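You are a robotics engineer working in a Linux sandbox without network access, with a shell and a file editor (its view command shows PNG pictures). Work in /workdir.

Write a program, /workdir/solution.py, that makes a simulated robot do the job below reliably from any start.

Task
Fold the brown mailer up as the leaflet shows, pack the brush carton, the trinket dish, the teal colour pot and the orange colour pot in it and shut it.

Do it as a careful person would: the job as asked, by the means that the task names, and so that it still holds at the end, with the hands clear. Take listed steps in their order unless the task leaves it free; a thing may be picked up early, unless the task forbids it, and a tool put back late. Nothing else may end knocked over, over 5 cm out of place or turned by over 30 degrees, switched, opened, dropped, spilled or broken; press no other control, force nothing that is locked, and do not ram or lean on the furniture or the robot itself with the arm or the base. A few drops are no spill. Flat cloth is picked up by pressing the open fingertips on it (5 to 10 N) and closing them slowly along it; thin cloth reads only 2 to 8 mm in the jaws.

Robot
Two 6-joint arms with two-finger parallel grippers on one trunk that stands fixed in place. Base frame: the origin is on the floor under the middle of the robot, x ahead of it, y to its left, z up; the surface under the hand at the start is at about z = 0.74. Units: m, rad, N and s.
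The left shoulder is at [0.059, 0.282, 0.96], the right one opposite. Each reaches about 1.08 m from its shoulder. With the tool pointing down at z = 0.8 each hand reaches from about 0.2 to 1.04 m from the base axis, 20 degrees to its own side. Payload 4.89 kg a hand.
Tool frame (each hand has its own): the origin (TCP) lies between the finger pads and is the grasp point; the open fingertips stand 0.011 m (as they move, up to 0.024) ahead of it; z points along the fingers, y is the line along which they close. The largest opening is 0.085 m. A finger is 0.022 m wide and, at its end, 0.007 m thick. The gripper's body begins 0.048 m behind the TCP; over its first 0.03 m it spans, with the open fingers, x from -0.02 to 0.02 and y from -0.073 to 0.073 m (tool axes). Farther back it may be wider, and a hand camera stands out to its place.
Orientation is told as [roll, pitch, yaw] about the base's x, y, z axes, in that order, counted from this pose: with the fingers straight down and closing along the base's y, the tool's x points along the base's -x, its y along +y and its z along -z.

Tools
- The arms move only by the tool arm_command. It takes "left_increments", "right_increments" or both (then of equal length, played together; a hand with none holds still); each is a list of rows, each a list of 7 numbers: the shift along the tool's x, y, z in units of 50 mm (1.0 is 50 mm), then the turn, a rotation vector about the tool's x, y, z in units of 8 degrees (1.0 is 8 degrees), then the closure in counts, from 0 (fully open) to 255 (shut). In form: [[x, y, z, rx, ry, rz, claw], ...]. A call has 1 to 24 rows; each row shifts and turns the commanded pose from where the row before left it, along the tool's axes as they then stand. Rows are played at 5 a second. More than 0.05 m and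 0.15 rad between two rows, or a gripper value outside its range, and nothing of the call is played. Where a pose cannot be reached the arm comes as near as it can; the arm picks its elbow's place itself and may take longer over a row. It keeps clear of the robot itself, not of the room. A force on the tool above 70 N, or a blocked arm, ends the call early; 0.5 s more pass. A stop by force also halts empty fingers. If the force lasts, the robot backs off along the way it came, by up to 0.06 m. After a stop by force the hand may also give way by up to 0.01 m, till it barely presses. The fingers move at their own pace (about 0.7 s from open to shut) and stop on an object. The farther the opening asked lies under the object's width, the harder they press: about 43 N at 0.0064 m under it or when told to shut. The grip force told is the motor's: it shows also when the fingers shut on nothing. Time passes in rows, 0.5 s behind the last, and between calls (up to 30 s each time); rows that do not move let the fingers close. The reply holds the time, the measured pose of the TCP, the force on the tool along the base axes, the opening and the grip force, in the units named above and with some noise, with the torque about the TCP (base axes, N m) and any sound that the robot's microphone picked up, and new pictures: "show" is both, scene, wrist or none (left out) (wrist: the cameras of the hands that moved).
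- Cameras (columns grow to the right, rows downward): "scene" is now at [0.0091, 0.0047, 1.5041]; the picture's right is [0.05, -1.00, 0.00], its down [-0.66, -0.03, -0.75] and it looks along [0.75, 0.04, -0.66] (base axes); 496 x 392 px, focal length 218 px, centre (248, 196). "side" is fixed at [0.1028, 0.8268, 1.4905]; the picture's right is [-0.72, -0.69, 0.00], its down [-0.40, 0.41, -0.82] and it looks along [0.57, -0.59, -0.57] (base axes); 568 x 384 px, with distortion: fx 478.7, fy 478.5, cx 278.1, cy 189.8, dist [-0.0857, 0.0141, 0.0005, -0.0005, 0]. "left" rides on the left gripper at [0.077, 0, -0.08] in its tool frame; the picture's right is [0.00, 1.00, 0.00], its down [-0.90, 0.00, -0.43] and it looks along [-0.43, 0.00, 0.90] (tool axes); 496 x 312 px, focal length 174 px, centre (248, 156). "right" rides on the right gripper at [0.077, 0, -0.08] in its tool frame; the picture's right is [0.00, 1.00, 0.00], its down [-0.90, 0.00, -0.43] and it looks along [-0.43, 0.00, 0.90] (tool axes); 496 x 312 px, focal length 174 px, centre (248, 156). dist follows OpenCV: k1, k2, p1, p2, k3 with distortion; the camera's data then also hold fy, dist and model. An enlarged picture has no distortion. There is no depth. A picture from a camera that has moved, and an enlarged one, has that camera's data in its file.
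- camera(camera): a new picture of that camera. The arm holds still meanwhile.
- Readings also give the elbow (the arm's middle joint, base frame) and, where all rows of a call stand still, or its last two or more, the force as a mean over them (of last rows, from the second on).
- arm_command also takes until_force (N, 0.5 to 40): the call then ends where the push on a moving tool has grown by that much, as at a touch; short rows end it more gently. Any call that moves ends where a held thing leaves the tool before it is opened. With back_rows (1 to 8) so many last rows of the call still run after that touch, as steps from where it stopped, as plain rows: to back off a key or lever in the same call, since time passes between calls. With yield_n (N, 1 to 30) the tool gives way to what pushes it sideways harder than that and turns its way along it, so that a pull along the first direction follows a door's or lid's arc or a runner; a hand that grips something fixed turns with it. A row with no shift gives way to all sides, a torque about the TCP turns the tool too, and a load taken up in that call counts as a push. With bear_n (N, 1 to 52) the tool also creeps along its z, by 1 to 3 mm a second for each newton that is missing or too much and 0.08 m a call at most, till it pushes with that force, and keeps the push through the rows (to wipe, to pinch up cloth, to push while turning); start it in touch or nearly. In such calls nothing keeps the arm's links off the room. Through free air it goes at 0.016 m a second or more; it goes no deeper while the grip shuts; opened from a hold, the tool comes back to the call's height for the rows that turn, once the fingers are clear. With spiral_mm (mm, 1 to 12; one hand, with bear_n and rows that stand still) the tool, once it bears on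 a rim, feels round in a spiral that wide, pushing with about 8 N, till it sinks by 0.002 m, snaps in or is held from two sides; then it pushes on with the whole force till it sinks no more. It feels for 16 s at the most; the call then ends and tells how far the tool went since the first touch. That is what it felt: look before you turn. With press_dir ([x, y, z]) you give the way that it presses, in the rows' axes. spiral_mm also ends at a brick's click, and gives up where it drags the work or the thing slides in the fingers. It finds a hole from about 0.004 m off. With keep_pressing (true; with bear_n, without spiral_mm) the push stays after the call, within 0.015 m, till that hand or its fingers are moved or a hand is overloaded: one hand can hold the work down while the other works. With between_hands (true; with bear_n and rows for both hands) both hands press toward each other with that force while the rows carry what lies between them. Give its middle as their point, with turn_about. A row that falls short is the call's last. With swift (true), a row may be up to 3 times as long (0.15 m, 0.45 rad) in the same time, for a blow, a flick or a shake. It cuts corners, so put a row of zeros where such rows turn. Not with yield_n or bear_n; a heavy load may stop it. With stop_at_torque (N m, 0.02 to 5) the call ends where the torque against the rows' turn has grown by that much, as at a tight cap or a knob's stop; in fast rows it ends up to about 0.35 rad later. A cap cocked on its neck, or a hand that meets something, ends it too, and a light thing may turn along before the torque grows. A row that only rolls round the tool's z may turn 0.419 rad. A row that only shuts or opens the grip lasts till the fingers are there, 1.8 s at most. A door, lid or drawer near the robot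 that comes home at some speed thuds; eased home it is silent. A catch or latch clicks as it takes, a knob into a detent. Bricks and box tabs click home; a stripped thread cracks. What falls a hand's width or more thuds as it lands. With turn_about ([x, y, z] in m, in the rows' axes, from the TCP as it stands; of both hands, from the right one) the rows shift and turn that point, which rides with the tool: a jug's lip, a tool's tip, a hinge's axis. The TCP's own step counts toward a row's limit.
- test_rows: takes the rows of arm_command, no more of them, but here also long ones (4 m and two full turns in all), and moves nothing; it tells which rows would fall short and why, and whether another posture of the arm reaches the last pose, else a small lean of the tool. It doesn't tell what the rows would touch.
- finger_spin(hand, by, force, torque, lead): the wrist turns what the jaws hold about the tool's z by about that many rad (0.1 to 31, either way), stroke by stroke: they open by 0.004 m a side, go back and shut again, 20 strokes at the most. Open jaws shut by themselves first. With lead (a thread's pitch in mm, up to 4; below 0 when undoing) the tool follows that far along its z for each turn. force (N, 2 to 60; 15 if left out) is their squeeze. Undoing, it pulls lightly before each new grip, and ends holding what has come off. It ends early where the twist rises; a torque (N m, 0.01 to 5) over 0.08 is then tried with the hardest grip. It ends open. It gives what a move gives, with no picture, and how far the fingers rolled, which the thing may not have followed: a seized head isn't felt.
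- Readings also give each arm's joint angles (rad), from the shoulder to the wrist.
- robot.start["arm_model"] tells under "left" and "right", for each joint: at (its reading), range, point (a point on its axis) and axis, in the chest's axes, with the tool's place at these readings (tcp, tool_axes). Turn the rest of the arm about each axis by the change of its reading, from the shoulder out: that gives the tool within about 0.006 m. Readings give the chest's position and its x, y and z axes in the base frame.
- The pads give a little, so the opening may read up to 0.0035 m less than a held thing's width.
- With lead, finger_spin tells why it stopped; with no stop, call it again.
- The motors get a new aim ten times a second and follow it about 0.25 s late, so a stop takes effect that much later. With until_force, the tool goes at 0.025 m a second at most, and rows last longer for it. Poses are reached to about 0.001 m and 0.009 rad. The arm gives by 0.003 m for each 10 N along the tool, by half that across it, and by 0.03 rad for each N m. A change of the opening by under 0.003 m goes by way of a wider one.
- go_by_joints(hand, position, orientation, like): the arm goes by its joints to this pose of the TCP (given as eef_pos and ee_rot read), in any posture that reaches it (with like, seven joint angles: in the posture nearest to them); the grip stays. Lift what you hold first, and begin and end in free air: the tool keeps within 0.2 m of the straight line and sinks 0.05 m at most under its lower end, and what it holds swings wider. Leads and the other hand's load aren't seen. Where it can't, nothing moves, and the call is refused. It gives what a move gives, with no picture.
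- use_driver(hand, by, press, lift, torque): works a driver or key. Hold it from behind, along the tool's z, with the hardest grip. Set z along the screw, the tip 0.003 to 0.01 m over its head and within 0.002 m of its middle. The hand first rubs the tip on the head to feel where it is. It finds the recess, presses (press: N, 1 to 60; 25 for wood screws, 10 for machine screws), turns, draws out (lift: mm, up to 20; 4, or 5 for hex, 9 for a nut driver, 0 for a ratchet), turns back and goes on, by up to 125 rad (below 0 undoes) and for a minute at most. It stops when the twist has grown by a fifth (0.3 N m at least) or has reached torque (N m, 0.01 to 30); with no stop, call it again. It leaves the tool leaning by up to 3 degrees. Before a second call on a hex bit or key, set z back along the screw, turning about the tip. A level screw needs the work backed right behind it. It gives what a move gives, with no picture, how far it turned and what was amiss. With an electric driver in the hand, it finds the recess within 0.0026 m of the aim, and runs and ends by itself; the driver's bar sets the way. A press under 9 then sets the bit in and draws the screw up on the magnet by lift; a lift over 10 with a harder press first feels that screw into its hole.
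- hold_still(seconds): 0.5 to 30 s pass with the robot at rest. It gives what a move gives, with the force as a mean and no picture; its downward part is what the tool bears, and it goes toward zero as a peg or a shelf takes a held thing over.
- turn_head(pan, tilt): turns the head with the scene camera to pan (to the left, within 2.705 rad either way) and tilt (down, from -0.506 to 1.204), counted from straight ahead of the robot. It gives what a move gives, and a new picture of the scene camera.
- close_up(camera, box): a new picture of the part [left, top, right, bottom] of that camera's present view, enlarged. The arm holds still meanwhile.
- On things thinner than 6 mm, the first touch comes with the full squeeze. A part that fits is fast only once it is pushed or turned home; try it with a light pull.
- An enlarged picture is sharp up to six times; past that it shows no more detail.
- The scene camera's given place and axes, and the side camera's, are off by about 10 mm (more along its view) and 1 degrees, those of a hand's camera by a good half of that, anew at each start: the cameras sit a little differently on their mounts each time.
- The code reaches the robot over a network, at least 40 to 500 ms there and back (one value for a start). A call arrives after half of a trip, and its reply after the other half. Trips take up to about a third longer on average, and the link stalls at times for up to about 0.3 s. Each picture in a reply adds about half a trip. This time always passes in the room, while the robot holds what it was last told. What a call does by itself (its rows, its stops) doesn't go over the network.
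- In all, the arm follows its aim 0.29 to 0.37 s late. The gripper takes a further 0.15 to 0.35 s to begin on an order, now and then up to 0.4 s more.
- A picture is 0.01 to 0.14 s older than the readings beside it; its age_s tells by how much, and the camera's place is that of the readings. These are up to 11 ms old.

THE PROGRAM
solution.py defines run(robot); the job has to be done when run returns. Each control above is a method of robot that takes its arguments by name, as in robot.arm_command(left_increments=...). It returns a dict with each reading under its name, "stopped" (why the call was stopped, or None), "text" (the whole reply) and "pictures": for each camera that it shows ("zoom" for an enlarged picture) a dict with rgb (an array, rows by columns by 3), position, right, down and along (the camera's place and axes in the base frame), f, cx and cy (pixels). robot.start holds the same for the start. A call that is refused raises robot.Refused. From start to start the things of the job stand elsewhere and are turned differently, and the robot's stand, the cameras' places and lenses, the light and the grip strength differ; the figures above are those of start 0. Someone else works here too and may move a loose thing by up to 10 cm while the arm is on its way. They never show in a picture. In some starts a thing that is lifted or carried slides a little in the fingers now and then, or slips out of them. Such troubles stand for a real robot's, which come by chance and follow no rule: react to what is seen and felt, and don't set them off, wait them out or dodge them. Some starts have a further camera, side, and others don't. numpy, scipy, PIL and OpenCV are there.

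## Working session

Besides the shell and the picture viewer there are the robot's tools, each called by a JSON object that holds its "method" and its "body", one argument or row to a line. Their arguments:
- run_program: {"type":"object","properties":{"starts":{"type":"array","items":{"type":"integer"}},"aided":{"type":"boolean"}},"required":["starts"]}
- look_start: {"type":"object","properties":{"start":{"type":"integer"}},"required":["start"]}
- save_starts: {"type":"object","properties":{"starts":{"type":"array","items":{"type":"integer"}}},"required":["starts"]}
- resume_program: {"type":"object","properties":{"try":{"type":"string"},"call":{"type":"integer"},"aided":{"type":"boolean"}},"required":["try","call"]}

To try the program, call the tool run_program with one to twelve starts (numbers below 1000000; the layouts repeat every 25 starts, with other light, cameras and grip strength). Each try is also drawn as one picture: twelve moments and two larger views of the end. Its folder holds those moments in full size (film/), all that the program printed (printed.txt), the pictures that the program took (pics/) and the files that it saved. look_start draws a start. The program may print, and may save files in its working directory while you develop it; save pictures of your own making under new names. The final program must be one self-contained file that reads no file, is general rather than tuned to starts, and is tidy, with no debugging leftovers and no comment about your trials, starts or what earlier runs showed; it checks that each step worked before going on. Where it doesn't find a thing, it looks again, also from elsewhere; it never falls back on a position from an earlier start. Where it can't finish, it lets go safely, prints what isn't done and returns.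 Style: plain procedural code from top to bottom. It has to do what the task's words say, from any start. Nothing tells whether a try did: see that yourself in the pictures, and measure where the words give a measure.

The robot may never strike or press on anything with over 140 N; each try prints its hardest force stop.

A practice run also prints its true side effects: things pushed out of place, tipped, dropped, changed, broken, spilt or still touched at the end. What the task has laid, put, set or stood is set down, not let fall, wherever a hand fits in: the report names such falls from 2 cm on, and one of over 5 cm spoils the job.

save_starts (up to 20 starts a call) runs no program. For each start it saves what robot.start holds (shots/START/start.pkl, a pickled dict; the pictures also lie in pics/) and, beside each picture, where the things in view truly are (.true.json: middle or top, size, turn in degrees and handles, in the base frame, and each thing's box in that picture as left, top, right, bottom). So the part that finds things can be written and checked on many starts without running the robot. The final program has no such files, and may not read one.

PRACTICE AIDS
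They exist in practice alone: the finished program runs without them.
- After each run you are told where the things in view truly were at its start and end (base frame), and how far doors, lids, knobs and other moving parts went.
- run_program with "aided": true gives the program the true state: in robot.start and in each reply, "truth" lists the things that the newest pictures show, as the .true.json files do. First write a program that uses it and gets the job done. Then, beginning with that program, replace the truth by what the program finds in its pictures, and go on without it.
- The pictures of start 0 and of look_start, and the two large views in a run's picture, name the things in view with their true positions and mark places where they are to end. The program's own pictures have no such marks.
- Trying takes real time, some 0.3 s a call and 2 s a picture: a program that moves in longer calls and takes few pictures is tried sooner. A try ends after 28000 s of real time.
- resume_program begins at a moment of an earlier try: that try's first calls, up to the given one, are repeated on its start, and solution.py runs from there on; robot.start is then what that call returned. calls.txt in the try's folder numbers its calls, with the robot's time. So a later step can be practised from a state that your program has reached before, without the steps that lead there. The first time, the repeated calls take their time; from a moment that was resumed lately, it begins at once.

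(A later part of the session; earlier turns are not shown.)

View /workdir/view/m.png

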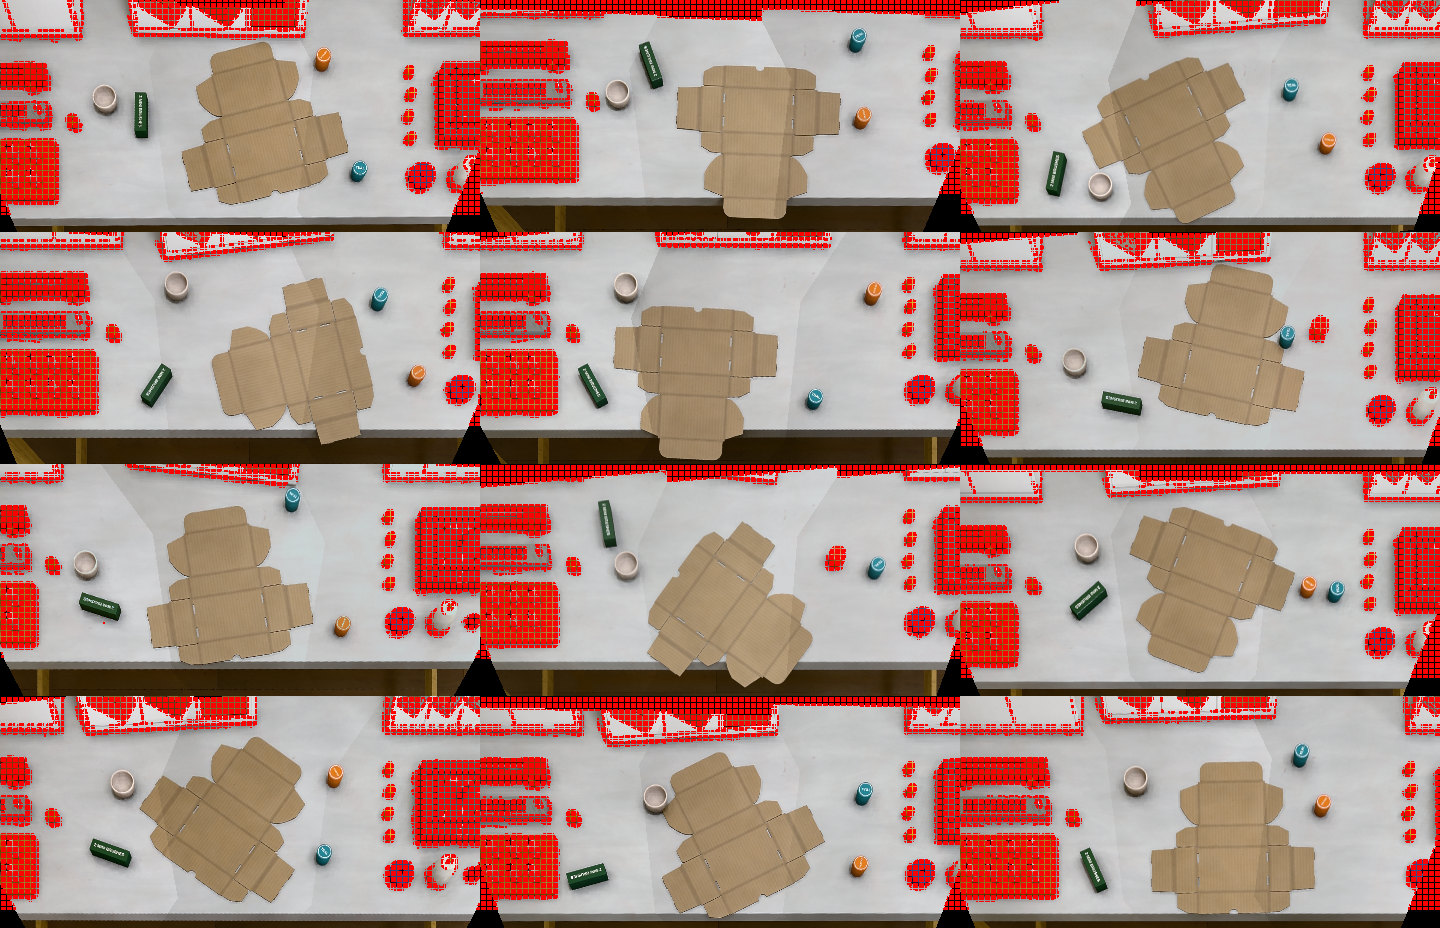

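```bash
cd /workdir; ls dev; cat dev/p1.py
```

```text
avg.npy
cal35.pkl
d35.py
geo.py
kin.py
lay.py
lib0.py
lib1.py
lib2.py
lib3.py
mont.py
p1.py
p2.py
reach.py
t1.py
t10.py
t11.py
t2.py
t3.py
t4.py
t5.py
t6.py
t7.py
t8.py
t9.py
util.py
vis.py
"""Folds a flat mailer into a box, packs four things in it and shuts it.

Lengths are in mm and angles in degrees. A pose is (TCP position, tool axes, jaw opening).
The mailer's own frame has its origin in the middle of the base panel, v pointing to the lid
and u to the side. In a hand's poses u counts toward that hand's own side, and so do azimuths:
0 is outward, 90 toward the lid, -90 toward the front wall, 180 inward.
"""
import re

import cv2
import numpy as np
from scipy import ndimage
from scipy.spatial import cKDTree
from scipy.spatial.transform import Rotation

HANDS = ("left", "right")
SIDE = {"left": 1, "right": -1}
OTHER = {"left": "right", "right": "left"}
X, Y, Z = np.eye(3)
FINGERS_DOWN = np.diag([-1.0, 1.0, -1.0])
TABLE_Z = 740.0
OPEN = 85.0

state = {}


class Trouble(Exception):
    """A step did not work."""


def expect(condition, complaint):
    if not condition:
        raise Trouble(complaint)


# ---------------------------------------------------------------- geometry

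def turn(axis, angle):
    return Rotation.from_rotvec(np.asarray(axis, float) * np.radians(angle)).as_matrix()


def unit(angle):
    return np.array([np.cos(np.radians(angle)), np.sin(np.radians(angle))])


def level(angle):
    return np.append(unit(angle), 0.0)


def bearing(vector):
    return np.degrees(np.arctan2(vector[1], vector[0]))


def wrap(angle, period=360):
    return (angle + period / 2) % period - period / 2


def tip_length(opening):
    """How far the fingertips stand ahead of the TCP."""
    return np.interp(opening, [0, 21, 42, 64, 85], [23.9, 23.5, 21.5, 17.5, 10.8])


def hand_axes(camera, lean=0, toward=0):
    """Fingers down, the hand's camera on the bearing 'camera', the wrist leaning to the bearing 'toward'."""
    return turn(level(toward + 90), lean) @ turn(Z, camera + 180) @ FINGERS_DOWN


def lean_and_yaw(axes):
    """A hand's orientation as the rotation vector of its lean, with its yaw in the third place."""
    lean = np.cross(Z, -axes[:, 2])
    lean *= np.arctan2(np.linalg.norm(lean), -axes[2, 2]) / (np.linalg.norm(lean) + 1e-12)
    upright = Rotation.from_rotvec(-lean).as_matrix() @ axes
    return np.degrees(lean) + Z * bearing(-upright[:, 0])


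def axes_from(angles):
    return Rotation.from_rotvec(np.radians(angles * (1, 1, 0))).as_matrix() @ turn(Z, angles[2]) @ FINGERS_DOWN


def tip_pose(point, axes, opening=0.0, offset=(0, 0, 0)):
    """The pose that has the middle of the fingertips, plus an offset in tool axes, at a point."""
    return point - axes @ (np.asarray(offset, float) + Z * tip_length(opening)), axes, opening


def raised(pose, height):
    return pose[0] + Z * height, pose[1], pose[2]


def backed(pose, length):
    return pose[0] - pose[1][:, 2] * length, pose[1], pose[2]


def opened(pose, opening):
    return pose[0], pose[1], opening


def swung(centre, radius, angle):
    return np.add(centre, radius * unit(angle))


def box_point(u, v, z=0.0):
    x, y, heading = state["box"]
    return np.array([x, y, TABLE_Z + z]) + v * level(heading) + u * level(heading + 90)


def box_bearing(hand, azimuth):
    return state["box"][2] + SIDE[hand] * (90 - azimuth)


def at(hand, u, v, z, camera=0, lean=0, toward=0, opening=0.0, offset=(0, 0, 0)):
    """A fingertip pose in the mailer's frame, mirrored for the right hand."""
    axes = hand_axes(box_bearing(hand, camera), lean, box_bearing(hand, toward))
    return tip_pose(box_point(SIDE[hand] * u, v, z), axes, opening, offset)


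def spare_reach(hand, pose):
    """How much farther the arm could stretch at a pose."""
    shoulder = state["shoulders"][hand]
    wrist = pose[0] - 242 * pose[1][:, 2]
    link = np.cross(level(bearing(wrist - shoulder) + 90), pose[1][:, 2])
    return 815 - np.linalg.norm(wrist + 100 * link / np.linalg.norm(link) - shoulder)


def viewpoint(target, distance, camera, lean, toward):
    """The pose from which a hand's camera sees a point clear of the fingers."""
    axes = hand_axes(camera, lean, toward)
    sight = axes @ turn(Y, -14) @ Z
    return target - sight * distance - axes @ np.array([77.0, 0, -80]), axes, 0.0


def aside(hand):
    return tip_pose(np.array([500.0, SIDE[hand] * 430.0, TABLE_Z + 230]), FINGERS_DOWN)


# ---------------------------------------------------------------- motion

def note(reply):
    state["reply"] = reply
    state["clicks"] += sum(line.count("click") for line in reply["text"].split("\n") if line.startswith("heard"))
    return reply


def wait(seconds=0.5):
    note(state["robot"].hold_still(seconds=seconds))


def measured(hand):
    reply = state["reply"]
    axes = Rotation.from_euler("xyz", reply[hand + "_ee_rot"]).as_matrix() @ FINGERS_DOWN
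    return np.array(reply[hand + "_eef_pos"]) * 1000, axes, reply[hand + "_width"] * 1000


def jaws(hand):
    return measured(hand)[2]


def force(hand):
    reply = state["reply"]
    return np.array(reply.get(hand + "_mean force", reply[hand + "_wrist_force"]))


def check_aim(hand):
    """After a stop the arm's aim is known only from its readings: each one in free air improves the estimate."""
    state["readings since stop"][hand] += 1
    share = 1 / state["readings since stop"][hand]
    (position, axes, opening), now = aim(hand), measured(hand)
    twist = Rotation.from_matrix(axes.T @ now[1]).as_rotvec()
    state["aim"][hand] = position + share * (now[0] - position), axes @ Rotation.from_rotvec(share * twist).as_matrix(), opening


def rows_along(start, poses):
    rows = []
    for before, after in zip([start] + poses, poses):
        shift = before[1].T @ (after[0] - before[0]) / 50
        twist = Rotation.from_matrix(before[1].T @ after[1]).as_rotvec() / np.radians(8)
        rows.append([float(n) for n in (*shift, *twist, np.clip(255 * (1 - after[2] / OPEN), 0, 255))])
    return rows


def in_steps(ways, step, twist):
    """Cuts the hands' lists of poses into equally many steps, each short enough for a row.

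    A hand turns the way that does not take its camera round the far side, where its last joint ends.
    """
    now = dict(state["aim"])
    steps = {hand: [] for hand in ways}
    for k in range(max(map(len, ways.values()))):
        goal = {hand: way[min(k, len(way) - 1)] for hand, way in ways.items()}
        shift = {hand: goal[hand][0] - now[hand][0] for hand in ways}
        swing = {hand: lean_and_yaw(goal[hand][1]) - lean_and_yaw(now[hand][1]) for hand in ways}
        count = max(max(np.linalg.norm(shift[hand]) / step, (np.hypot(*swing[hand][:2]) + abs(swing[hand][2])) / twist) for hand in ways)
        count = max(1, int(np.ceil(count - 1e-6)))
        for hand in ways:
            steps[hand] += [(now[hand][0] + shift[hand] * part, axes_from(lean_and_yaw(now[hand][1]) + swing[hand] * part), goal[hand][2])
                            for part in np.arange(1, count + 1) / count]
        now = goal
    return steps


def move_both(ways, step=40, twist=8.4):
    """Takes the hands through their lists of poses. A hand that bears on something bears again after a stop."""
    steps = in_steps(ways, step, twist)
    stops = 0
    while any(steps.values()):
        rows = {hand + "_increments": rows_along(state["aim"][hand], poses[:24]) for hand, poses in steps.items()}
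        reply = note(state["robot"].arm_command(**rows))
        if not reply["stopped"] and "out of reach" not in reply["text"]:
            for hand, poses in steps.items():
                state["aim"][hand], steps[hand] = poses[:24][-1], poses[24:]
            continue

        before = dict(state["aim"])
        for hand in HANDS if reply["stopped"] else steps:
            state["aim"][hand] = opened(measured(hand), steps.get(hand, [before[hand]])[0][2])
            state["readings since stop"][hand] = 0
        expect(reply["stopped"], "a pose is out of reach")
        expect("held thing left" in reply["stopped"], reply["stopped"])
        stops += 1
        expect(stops < 5 and not state["carried"], "what the hand held has slipped out")
        row = int(re.search(r"row (\d+)", reply["stopped"]).group(1))
        steps = in_steps({hand: steps.get(hand, [])[row - 1:] or [before[hand]] for hand in HANDS}, step + 1, 8.5)


def move(hand, *poses, step=40, twist=8.4):
    move_both({hand: list(poses)}, step, twist)


def aim(hand):
    return state["aim"][hand]


def set_jaws(hand, opening):
    move(hand, opened(aim(hand), opening))
```

```bash
cd /workdir; cat dev/p2.py
```

```text
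# ---------------------------------------------------------------- pictures

def as_view(picture, camera):
    """A picture with its camera's data, its colours scaled so that the table top is white."""
    rgb = picture["rgb"].astype(np.float32) + 1
    low, high = np.percentile(rgb[..., 2], [72, 92])
    white = np.median(rgb[(rgb[..., 2] >= low) & (rgb[..., 2] <= high)], axis=0)
    return {"camera": camera, "rgb": rgb / white, "position": np.array(picture["position"]) * 1000, "f": picture["f"],
            "axes": np.stack([picture["right"], picture["down"], picture["along"]], axis=1),
            "centre": np.array([picture["cx"], picture["cy"]])}


def look(camera):
    """A new picture. A hand's camera is placed by the arm's readings, which are finer than the picture's own data."""
    view = as_view(state["robot"].camera(camera=camera)["pictures"][camera], camera)
    if camera in HANDS:
        position, axes, _ = measured(camera)
        offset, tilt = state["seats"].setdefault(camera, (axes.T @ (view["position"] - position), axes.T @ view["axes"]))
        view.update(position=position + axes @ offset, axes=axes @ tilt)
    return view


def look_closely(low, high):
    """An enlarged picture from the head of the space between two corners."""
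    corners = np.array([[x, y, z] for x in (low[0], high[0]) for y in (low[1], high[1]) for z in (low[2], high[2])])
    whole = state["head view"]
    pixels = np.clip(project(whole, corners), 0, whole["rgb"].shape[1::-1])
    box = [int(n) for n in (*pixels.min(axis=0), *pixels.max(axis=0))]
    return as_view(state["robot"].close_up(camera="scene", box=box)["pictures"]["zoom"], "scene")


def camera_pose(view):
    """Where the camera is, with the error of its mount taken out."""
    mount = state["mounts"][view["camera"]]
    return view["position"] + view["axes"] @ mount[:3], view["axes"] @ Rotation.from_rotvec(np.radians(mount[3:])).as_matrix()


def project(view, points):
    position, axes = camera_pose(view)
    local = (points - position) @ axes
    return view["centre"] + view["f"] * local[..., :2] / np.maximum(local[..., 2:], 1)


def cast(view, points, height):
    """Where points appear, seen from a camera, on the level plane at a height."""
    position = camera_pose(view)[0]
    return (position + (points - position) * (TABLE_Z + height - position[2]) / (points[..., 2:] - position[2]))[..., :2]


def colours_at(view, pixels):
    """Black outside the picture."""
    return cv2.remap(view["rgb"], (pixels - 0.5).astype(np.float32), None, cv2.INTER_LINEAR)


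def plane(low, high, pitch, height):
    xs, ys = np.arange(low[0], high[0], pitch), np.arange(low[1], high[1], pitch)
    return np.stack(np.meshgrid(xs, ys, [TABLE_Z + height], indexing="ij"), axis=-1)[:, :, 0]


def from_above(views, points):
    """The colours at a grid of points, each from the picture that has it nearest to its middle."""
    image, best = np.zeros(points.shape, np.float32), np.zeros(points.shape[:2])
    for view in views:
        pixels = project(view, points)
        margin = np.minimum(pixels, view["rgb"].shape[1::-1] - pixels).min(axis=-1) - 1
        better = margin > best
        image[better], best[better] = colours_at(view, pixels)[better], margin[better]
    return image


def tones(rgb):
    """Brightness, warmth (red over blue) and greenness (green over the other two)."""
    red, green, blue = np.moveaxis(np.log(rgb + 0.02), -1, 0)
    return rgb.mean(axis=-1), red - blue, green - (red + blue) / 2


def is_card(rgb):
    bright, warm, green = tones(rgb)
    return (bright > 0.25) & (warm > 0.25) & (warm < 0.95) & (abs(green - 0.06) < 0.1)


def is_table(rgb):
    bright, warm, green = tones(rgb)
    return (bright > 0.35) & (abs(warm) < 0.2) & (abs(green) < 0.07)


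# ---------------------------------------------------------------- the mailer's shape

def rectangle(u0, u1, v0, v1):
    return [(u0, v0), (u1, v0), (u1, v1), (u0, v1)]


def arc(centre, radius, first, last):
    return [tuple(centre + radius * unit(angle)) for angle in np.linspace(first, last, 6)]


def cut_pattern():
    """Each panel of the flat blank: the panel it hangs on, a point and the axis of that crease, its outline."""
    panels = {
        "base": (None, (0, 0), X, rectangle(-90.8, 90.8, -56, 56)),
        "front wall": ("base", (0, -56), -X, rectangle(-88.3, 88.3, -109.8, -56)),
        "back wall": ("base", (0, 56), X, rectangle(-88.3, 88.3, 56, 110.4)),
        "lid": ("back wall", (0, 110.4), X, rectangle(-82.2, 82.2, 110.4, 219.8)),
        "tuck flap": ("lid", (0, 219.8), X, [(-78, 219.8), (78, 219.8)] + arc((60, 249), 18, 0, 90) + arc((-60, 249), 18, 90, 180))}
    ear = np.array([(88.3, 57.3), (136, 57.3), (140.8, 62), (140.8, 92.5), (116, 106.3), (88.3, 108.3)])
    wing = [(82.2, 112), (91, 114), (98.5, 118), (106.5, 125), (118.4, 140), (128.5, 158), (128.5, 198.5), (82.2, 214.5)]
    inner = [(149.4, 53.8), (201.8, 50.2), (201.8, 40), (203.5, 40), (203.5, 20), (201.8, 20)]
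    for hand in HANDS:
        for name, parent, crease, outline in (
                ("front ear", "front wall", 88.3, ear * (1, -1)),
                ("back ear", "back wall", 88.3, ear),
                ("wing", "lid", 82.2, wing),
                ("outer wall", "base", 90.8, rectangle(90.8, 144.9, -56.8, 56.8)),
                ("wall top", hand + " outer wall", 144.9, rectangle(144.9, 149.4, -55, 55)),
                ("inner wall", hand + " wall top", 149.4, inner + [(u, -v) for u, v in inner[::-1]])):
            panels[f"{hand} {name}"] = parent, (SIDE[hand] * crease, 0), -SIDE[hand] * Y, np.array(outline) * (SIDE[hand], 1)
    return panels


def edge_marks(outline):
    """Points along an outline, each with the direction of its edge and the way out of the panel."""
    marks = []
    for start, end in zip(outline, np.roll(outline, -1, axis=0)):
        length = np.linalg.norm(end - start)
        along = (end - start) / length
        out = np.array([along[1], -along[0]])
        out *= np.sign(out @ (start - outline.mean(axis=0)))
        count = int(length / 5)
        marks += [(start + along * length * (k + 1) / (count + 1), along, out) for k in range(count)]
    return np.array(marks).reshape(-1, 3, 2)


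PANELS = cut_pattern()
MARKS = {name: edge_marks(np.array(panel[3], float)) for name, panel in PANELS.items()}


def panel_frames(box, folds):
    """For each panel the origin and the two axes that carry the flat pattern's (u, v) to the card's middle layer."""
    frames = {None: (np.zeros(3), np.eye(3))}
    for name, (parent, point, axis, _) in PANELS.items():
        origin, axes = frames[parent]
        hinge, fold = np.append(point, 0), turn(axis, folds.get(name, 0))
        frames[name] = origin + axes @ (hinge - fold @ hinge), axes @ fold
    place = np.stack([level(box[2] + 90), level(box[2]), Z])
    middle = np.array([box[0], box[1], TABLE_Z + 1])
    return {name: (middle + frames[name][0] @ place, frames[name][1].T[:2] @ place) for name in PANELS}


def panel_outlines(box, folds):
    return [origin + np.array(PANELS[name][3]) @ axes for name, (origin, axes) in panel_frames(box, folds).items()]


def mark_places(box, folds):
    frames = panel_frames(box, folds)
    marks = np.concatenate([MARKS[name] @ axes + np.outer([1, 0, 0], origin) for name, (origin, axes) in frames.items()])
    return marks[:, 0], marks[:, 1], marks[:, 2]


def match_edges(view, reach):
    """Finds, up to 'reach' mm from where the model has them, the edges of the card against the table.

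    Gives the marks that were found, where they lie in the picture, the edges' normals there and how many were sought.
    """
    points, along, out = mark_places(state["box"], state["folds"])
    sight = points - camera_pose(view)[0]
    across = np.cross(along, sight)
    across /= np.linalg.norm(across, axis=1, keepdims=True)
    across *= np.sign((across * out).sum(axis=1, keepdims=True))
    half_thickness = abs((across * np.cross(along, out)).sum(axis=1))
    pixels = project(view, points)
    normals = (project(view, points + along) - pixels)[:, ::-1] * (1, -1)
    normals /= np.linalg.norm(normals, axis=1, keepdims=True) + 1e-9
    scale = ((project(view, points + across) - pixels) * normals).sum(axis=1)
    normals *= np.sign(scale)[:, None]
    scale = abs(scale)

    size = np.array(view["rgb"].shape[1::-1])
    covered = np.zeros(size[::-1], np.uint8)
    for outline in panel_outlines(state["box"], state["folds"]):
        cv2.fillPoly(covered, [np.int32(np.clip(project(view, outline) - 0.5, -2000, 2000) * 16)], 1, shift=4)
    sought = ((pixels > 6) & (pixels < size - 6)).all(axis=1)
    for distance in (2.5, 4.5, 7):
        probes = np.clip(pixels + distance * normals, 0, size - 1).astype(int)
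        sought &= covered[probes[:, 1], probes[:, 0]] == 0
    marks = np.flatnonzero(sought)
    if len(marks) == 0:
        return marks, pixels[marks], normals[marks], 0

    pixels, normals, scale, half_thickness = pixels[marks], normals[marks], scale[marks], half_thickness[marks]
    span = np.ceil(min(reach * scale.max(), 60)) + 5
    offsets = np.arange(-span, span + 0.1, 0.5)
    lines = (pixels + (half_thickness * scale)[:, None] * normals)[:, None] + offsets[:, None] * normals[:, None]
    rgb = sum(colours_at(view, lines + aside * normals[:, None, ::-1] * (1, -1)) for aside in (-1, 0, 1)) / 3
    paleness = rgb[..., 2] - 0.35 * (rgb[..., 0] + rgb[..., 1])
    rise = ndimage.gaussian_filter1d(paleness, 2, axis=1, order=1)
    likely = np.roll(is_card(rgb), 7, axis=1) & np.roll(is_table(rgb), -7, axis=1) & (rise > 0.008)
    likely &= (rise >= np.roll(rise, 1, axis=1)) & (rise >= np.roll(rise, -1, axis=1))
    likely &= abs(offsets) <= np.minimum(reach * scale + 1, span - 4)[:, None]
    peak = np.where(likely, rise / (1 + (offsets / span) ** 2 * 4), 0).argmax(axis=1)
    found = np.flatnonzero(likely.any(axis=1))
    before, top, after = (rise[found, peak[found] + k] for k in (-1, 0, 1))
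    shift = offsets[peak[found]] + 0.25 * (before - after) / (before - 2 * top + after - 1e-9)
    return marks[found], pixels[found] + shift[:, None] * normals[found], normals[found], len(marks)


def fit_mailer(views, loose=(), reaches=(12, 6, 3, 2), calibrate=()):
    """Fits the mailer's place, the angles of its loose panels and the named cameras' mounts to the pictures.

    Gives the share of the expected edge that was found where the fitted model has it.
    """
    def adopt(numbers):
        state["box"] = numbers[:3]
        state["folds"].update(zip(loose, numbers[3:]))
        state["mounts"].update(zip(calibrate, numbers[3 + len(loose):].reshape(-1, 6)))

    def edge_errors():
        points = mark_places(state["box"], state["folds"])[0]
        return np.concatenate([((project(view, points[marks]) - pixels) * normals).sum(axis=1)
                               for view, (marks, pixels, normals, _) in zip(views, matches)])

    def misfit(numbers):
        adopt(numbers)
        return np.concatenate([edge_errors() * weights, (numbers - expected) / spread])

    known = [*state["box"], *(state["folds"].get(name, 0) for name in loose)]
    numbers = np.concatenate([known, *(state["mounts"][camera] for camera in calibrate)])
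    expected = np.concatenate([known, np.zeros(6 * len(calibrate))])
    spread = np.array([20, 20, 8] + [10] * len(loose) + [5, 5, 7, 0.6, 0.6, 0.6] * len(calibrate))
    for reach in reaches:
        matches = [match_edges(view, reach) for view in views]
        for _ in range(3):
            weights = 1 / np.sqrt(1 + (edge_errors() / (reach / 4)) ** 2)
            errors = misfit(numbers)
            slopes = np.stack([misfit(numbers + nudge) - errors for nudge in np.diag(spread) * 1e-3], axis=1) * 1e3
            numbers = numbers - spread * np.linalg.lstsq(slopes, errors, rcond=None)[0]
            adopt(numbers)
    return (abs(edge_errors()) < 1.5).sum() / max(1, sum(match[3] for match in matches))


def spot_mailer(views, headings):
    """Takes the mailer's rough place from the patch of card colour on the table. Gives how well that fits (0 to 1)."""
    points = plane((100, -850), (1550, 850), 5, 1)
    card = is_card(from_above(views, points)).astype(np.float32) - 0.5
    best, last = -np.inf, state["box"][:2]
    for heading in headings:
        shape = np.zeros((161, 161), np.float32)
        for outline in panel_outlines((*last, heading), state["folds"]):
            cv2.fillPoly(shape, [np.int32(((cast(views[0], outline, 1) - last)[:, ::-1] / 5 + 80) * 16)], 1, shift=4)
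        _, score, _, (column, row) = cv2.minMaxLoc(cv2.matchTemplate(card, shape, cv2.TM_CCORR) / shape.sum())
        if score > best:
            best, state["box"] = score, np.append(points[row + 80, column + 80, :2], heading)
    return best + 0.5


# ---------------------------------------------------------------- the things on the table

ITEMS = {
    "teal pot": {"size": (37, 37, 21), "hues": (168, 205), "saturation": 0.3, "rim": (16.2, 21)},
    "orange pot": {"size": (37, 37, 21), "hues": (12, 33), "saturation": 0.56, "rim": (16.2, 21)},
    "brush carton": {"size": (95, 28, 18), "hues": (65, 168), "saturation": 0.16},
    "trinket dish": {"size": (58, 58, 20), "rim": (26.3, 18)}}


def footprint(name, place):
    """Points round an item's outline on the table. A place is (x, y, bearing of the item's length)."""
    length, width, _ = ITEMS[name]["size"]
    if length == width:
        outline = np.array([unit(angle) for angle in range(0, 360, 20)])
    else:
        outline = np.array([(along, across) for along in np.linspace(-1, 1, 9) for across in (-1, 1)])
    return place[:2] + outline * (length / 2, width / 2) @ np.array([unit(place[2]), unit(place[2] + 90)])


def silhouette(name, place, view, height):
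    """The outline that an item has in a picture, cast on the level plane at a height."""
    outline = footprint(name, place)
    corners = np.concatenate([np.c_[outline, np.full(len(outline), TABLE_Z + z)] for z in (0, ITEMS[name]["size"][2])])
    return cv2.convexHull(np.float32(cast(view, corners, height)))


def patch_measures(hull):
    """The middle, the long direction and the two sides of a convex outline."""
    moments = cv2.moments(hull)
    _, sides, angle = cv2.minAreaRect(hull)
    return np.array([moments["m10"] / moments["m00"], moments["m01"] / moments["m00"], angle + 90 * (sides[1] > sides[0])]), np.sort(sides)


def colour_patches(name, views, low, high):
    """The places of the patches that have an item's colour and size, the best first."""
    item = ITEMS[name]
    height = item["size"][2] / 2
    points = plane(low, high, 1, height)
    hue, saturation, value = cv2.split(cv2.cvtColor(from_above(views, points), cv2.COLOR_RGB2HSV))
    mask = (hue > item["hues"][0]) & (hue < item["hues"][1]) & (saturation > item["saturation"]) & (value > 0.07)
    mask = cv2.morphologyEx(np.uint8(mask), cv2.MORPH_CLOSE, np.ones((5, 5), np.uint8))
    mask = cv2.morphologyEx(mask, cv2.MORPH_OPEN, np.ones((3, 3), np.uint8))
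    found = []
    for contour in cv2.findContours(mask, cv2.RETR_EXTERNAL, cv2.CHAIN_APPROX_SIMPLE)[0]:
        hull = cv2.convexHull(np.float32(contour[..., ::-1] + points[0, 0, :2]))
        if cv2.contourArea(hull) > 400:
            place, sides = patch_measures(hull)
            seen_at, expected = patch_measures(silhouette(name, place, views[0], height))
            place[:2] -= seen_at[:2] - place[:2]
            found.append((abs(sides + 1 - expected).max(), place))
    return [place for misfit, place in sorted(found, key=lambda patch: patch[0]) if misfit < 10]


def bright_ring(rim, views, low, high, pitch, contrast):
    """The middle of the clearest thin bright ring with a rim's radius and height, and how much of it shows (0 to 1)."""
    radius, height = rim
    points = plane(np.subtract(low, radius + 5), np.add(high, radius + 5), pitch, height)
    image = cv2.GaussianBlur(np.log(from_above(views, points).min(axis=-1) + 0.1), None, 0.7 / pitch)
    votes = np.zeros_like(image)
    for angle in range(0, 360, 12):
        inner, ring, outer = (cv2.warpAffine(image, np.c_[np.eye(2), -unit(angle)[::-1] * (radius + step) / pitch], image.shape[::-1])
                              for step in (-3.5, 0, 3.5))
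        votes += np.tanh((2 * ring - inner - outer - abs(inner - outer) / 2) / contrast) / 30
    border = int((radius + 5) / pitch)
    _, score, _, (column, row) = cv2.minMaxLoc(votes[border:-border, border:-border])
    return points[row + border, column + border, :2], score


def spot_item(name, views, low, high):
    """An item's place between two corners, or None."""
    item = ITEMS[name]
    if "rim" not in item:
        return next(iter(colour_patches(name, views, low, high)), None)
    areas = [(place[:2] - 5, place[:2] + 5) for place in colour_patches(name, views, low, high)] if "hues" in item else [(low, high)]
    for area in areas:
        middle, score = bright_ring(item["rim"], views, *area, 1, 0.12)
        if score > (0.4 if "hues" in item else 0.65):
            return np.append(bright_ring(item["rim"], views, middle - 3, middle + 3, 0.25, 0.6)[0], 0)
    return None


def table_edge(views):
    """The x of the table's near edge."""
    points = plane((450, -350), (800, 350), 2, 0)
    bright = np.percentile(from_above(views, points)[..., 2], 75, axis=1)
    return points[np.argmax(bright > 0.8 * bright.max()), 0, 0]


def clutter(views):
    """Points on the table that are taken by other things than the mailer and its items."""
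    points = plane((state["edge"] + 10, -600), (1140, 600), 3, 0)
    taken = np.ones(points.shape[:2], bool)
    for view in views:
        rgb = from_above([view], points)
        bright = np.log(rgb.mean(axis=-1) + 0.02)
        taken &= ~is_table(rgb) | (ndimage.maximum_filter(bright, 3) - ndimage.minimum_filter(bright, 3) > 0.17)
    known = np.zeros(taken.shape, np.uint8)
    outlines = [cast(views[0], outline, 0) for outline in panel_outlines(state["box"], state["folds"])]
    for outline in outlines + [silhouette(name, place, views[0], 0)[:, 0] for name, place in state["items"].items()]:
        cv2.fillPoly(known, [np.int32((outline - points[0, 0, :2])[:, ::-1] / 3 + 0.5)], 1)
    taken &= ~ndimage.binary_dilation(known, iterations=4)
    return points[ndimage.binary_opening(taken, np.ones((2, 2)))][:, :2]
```

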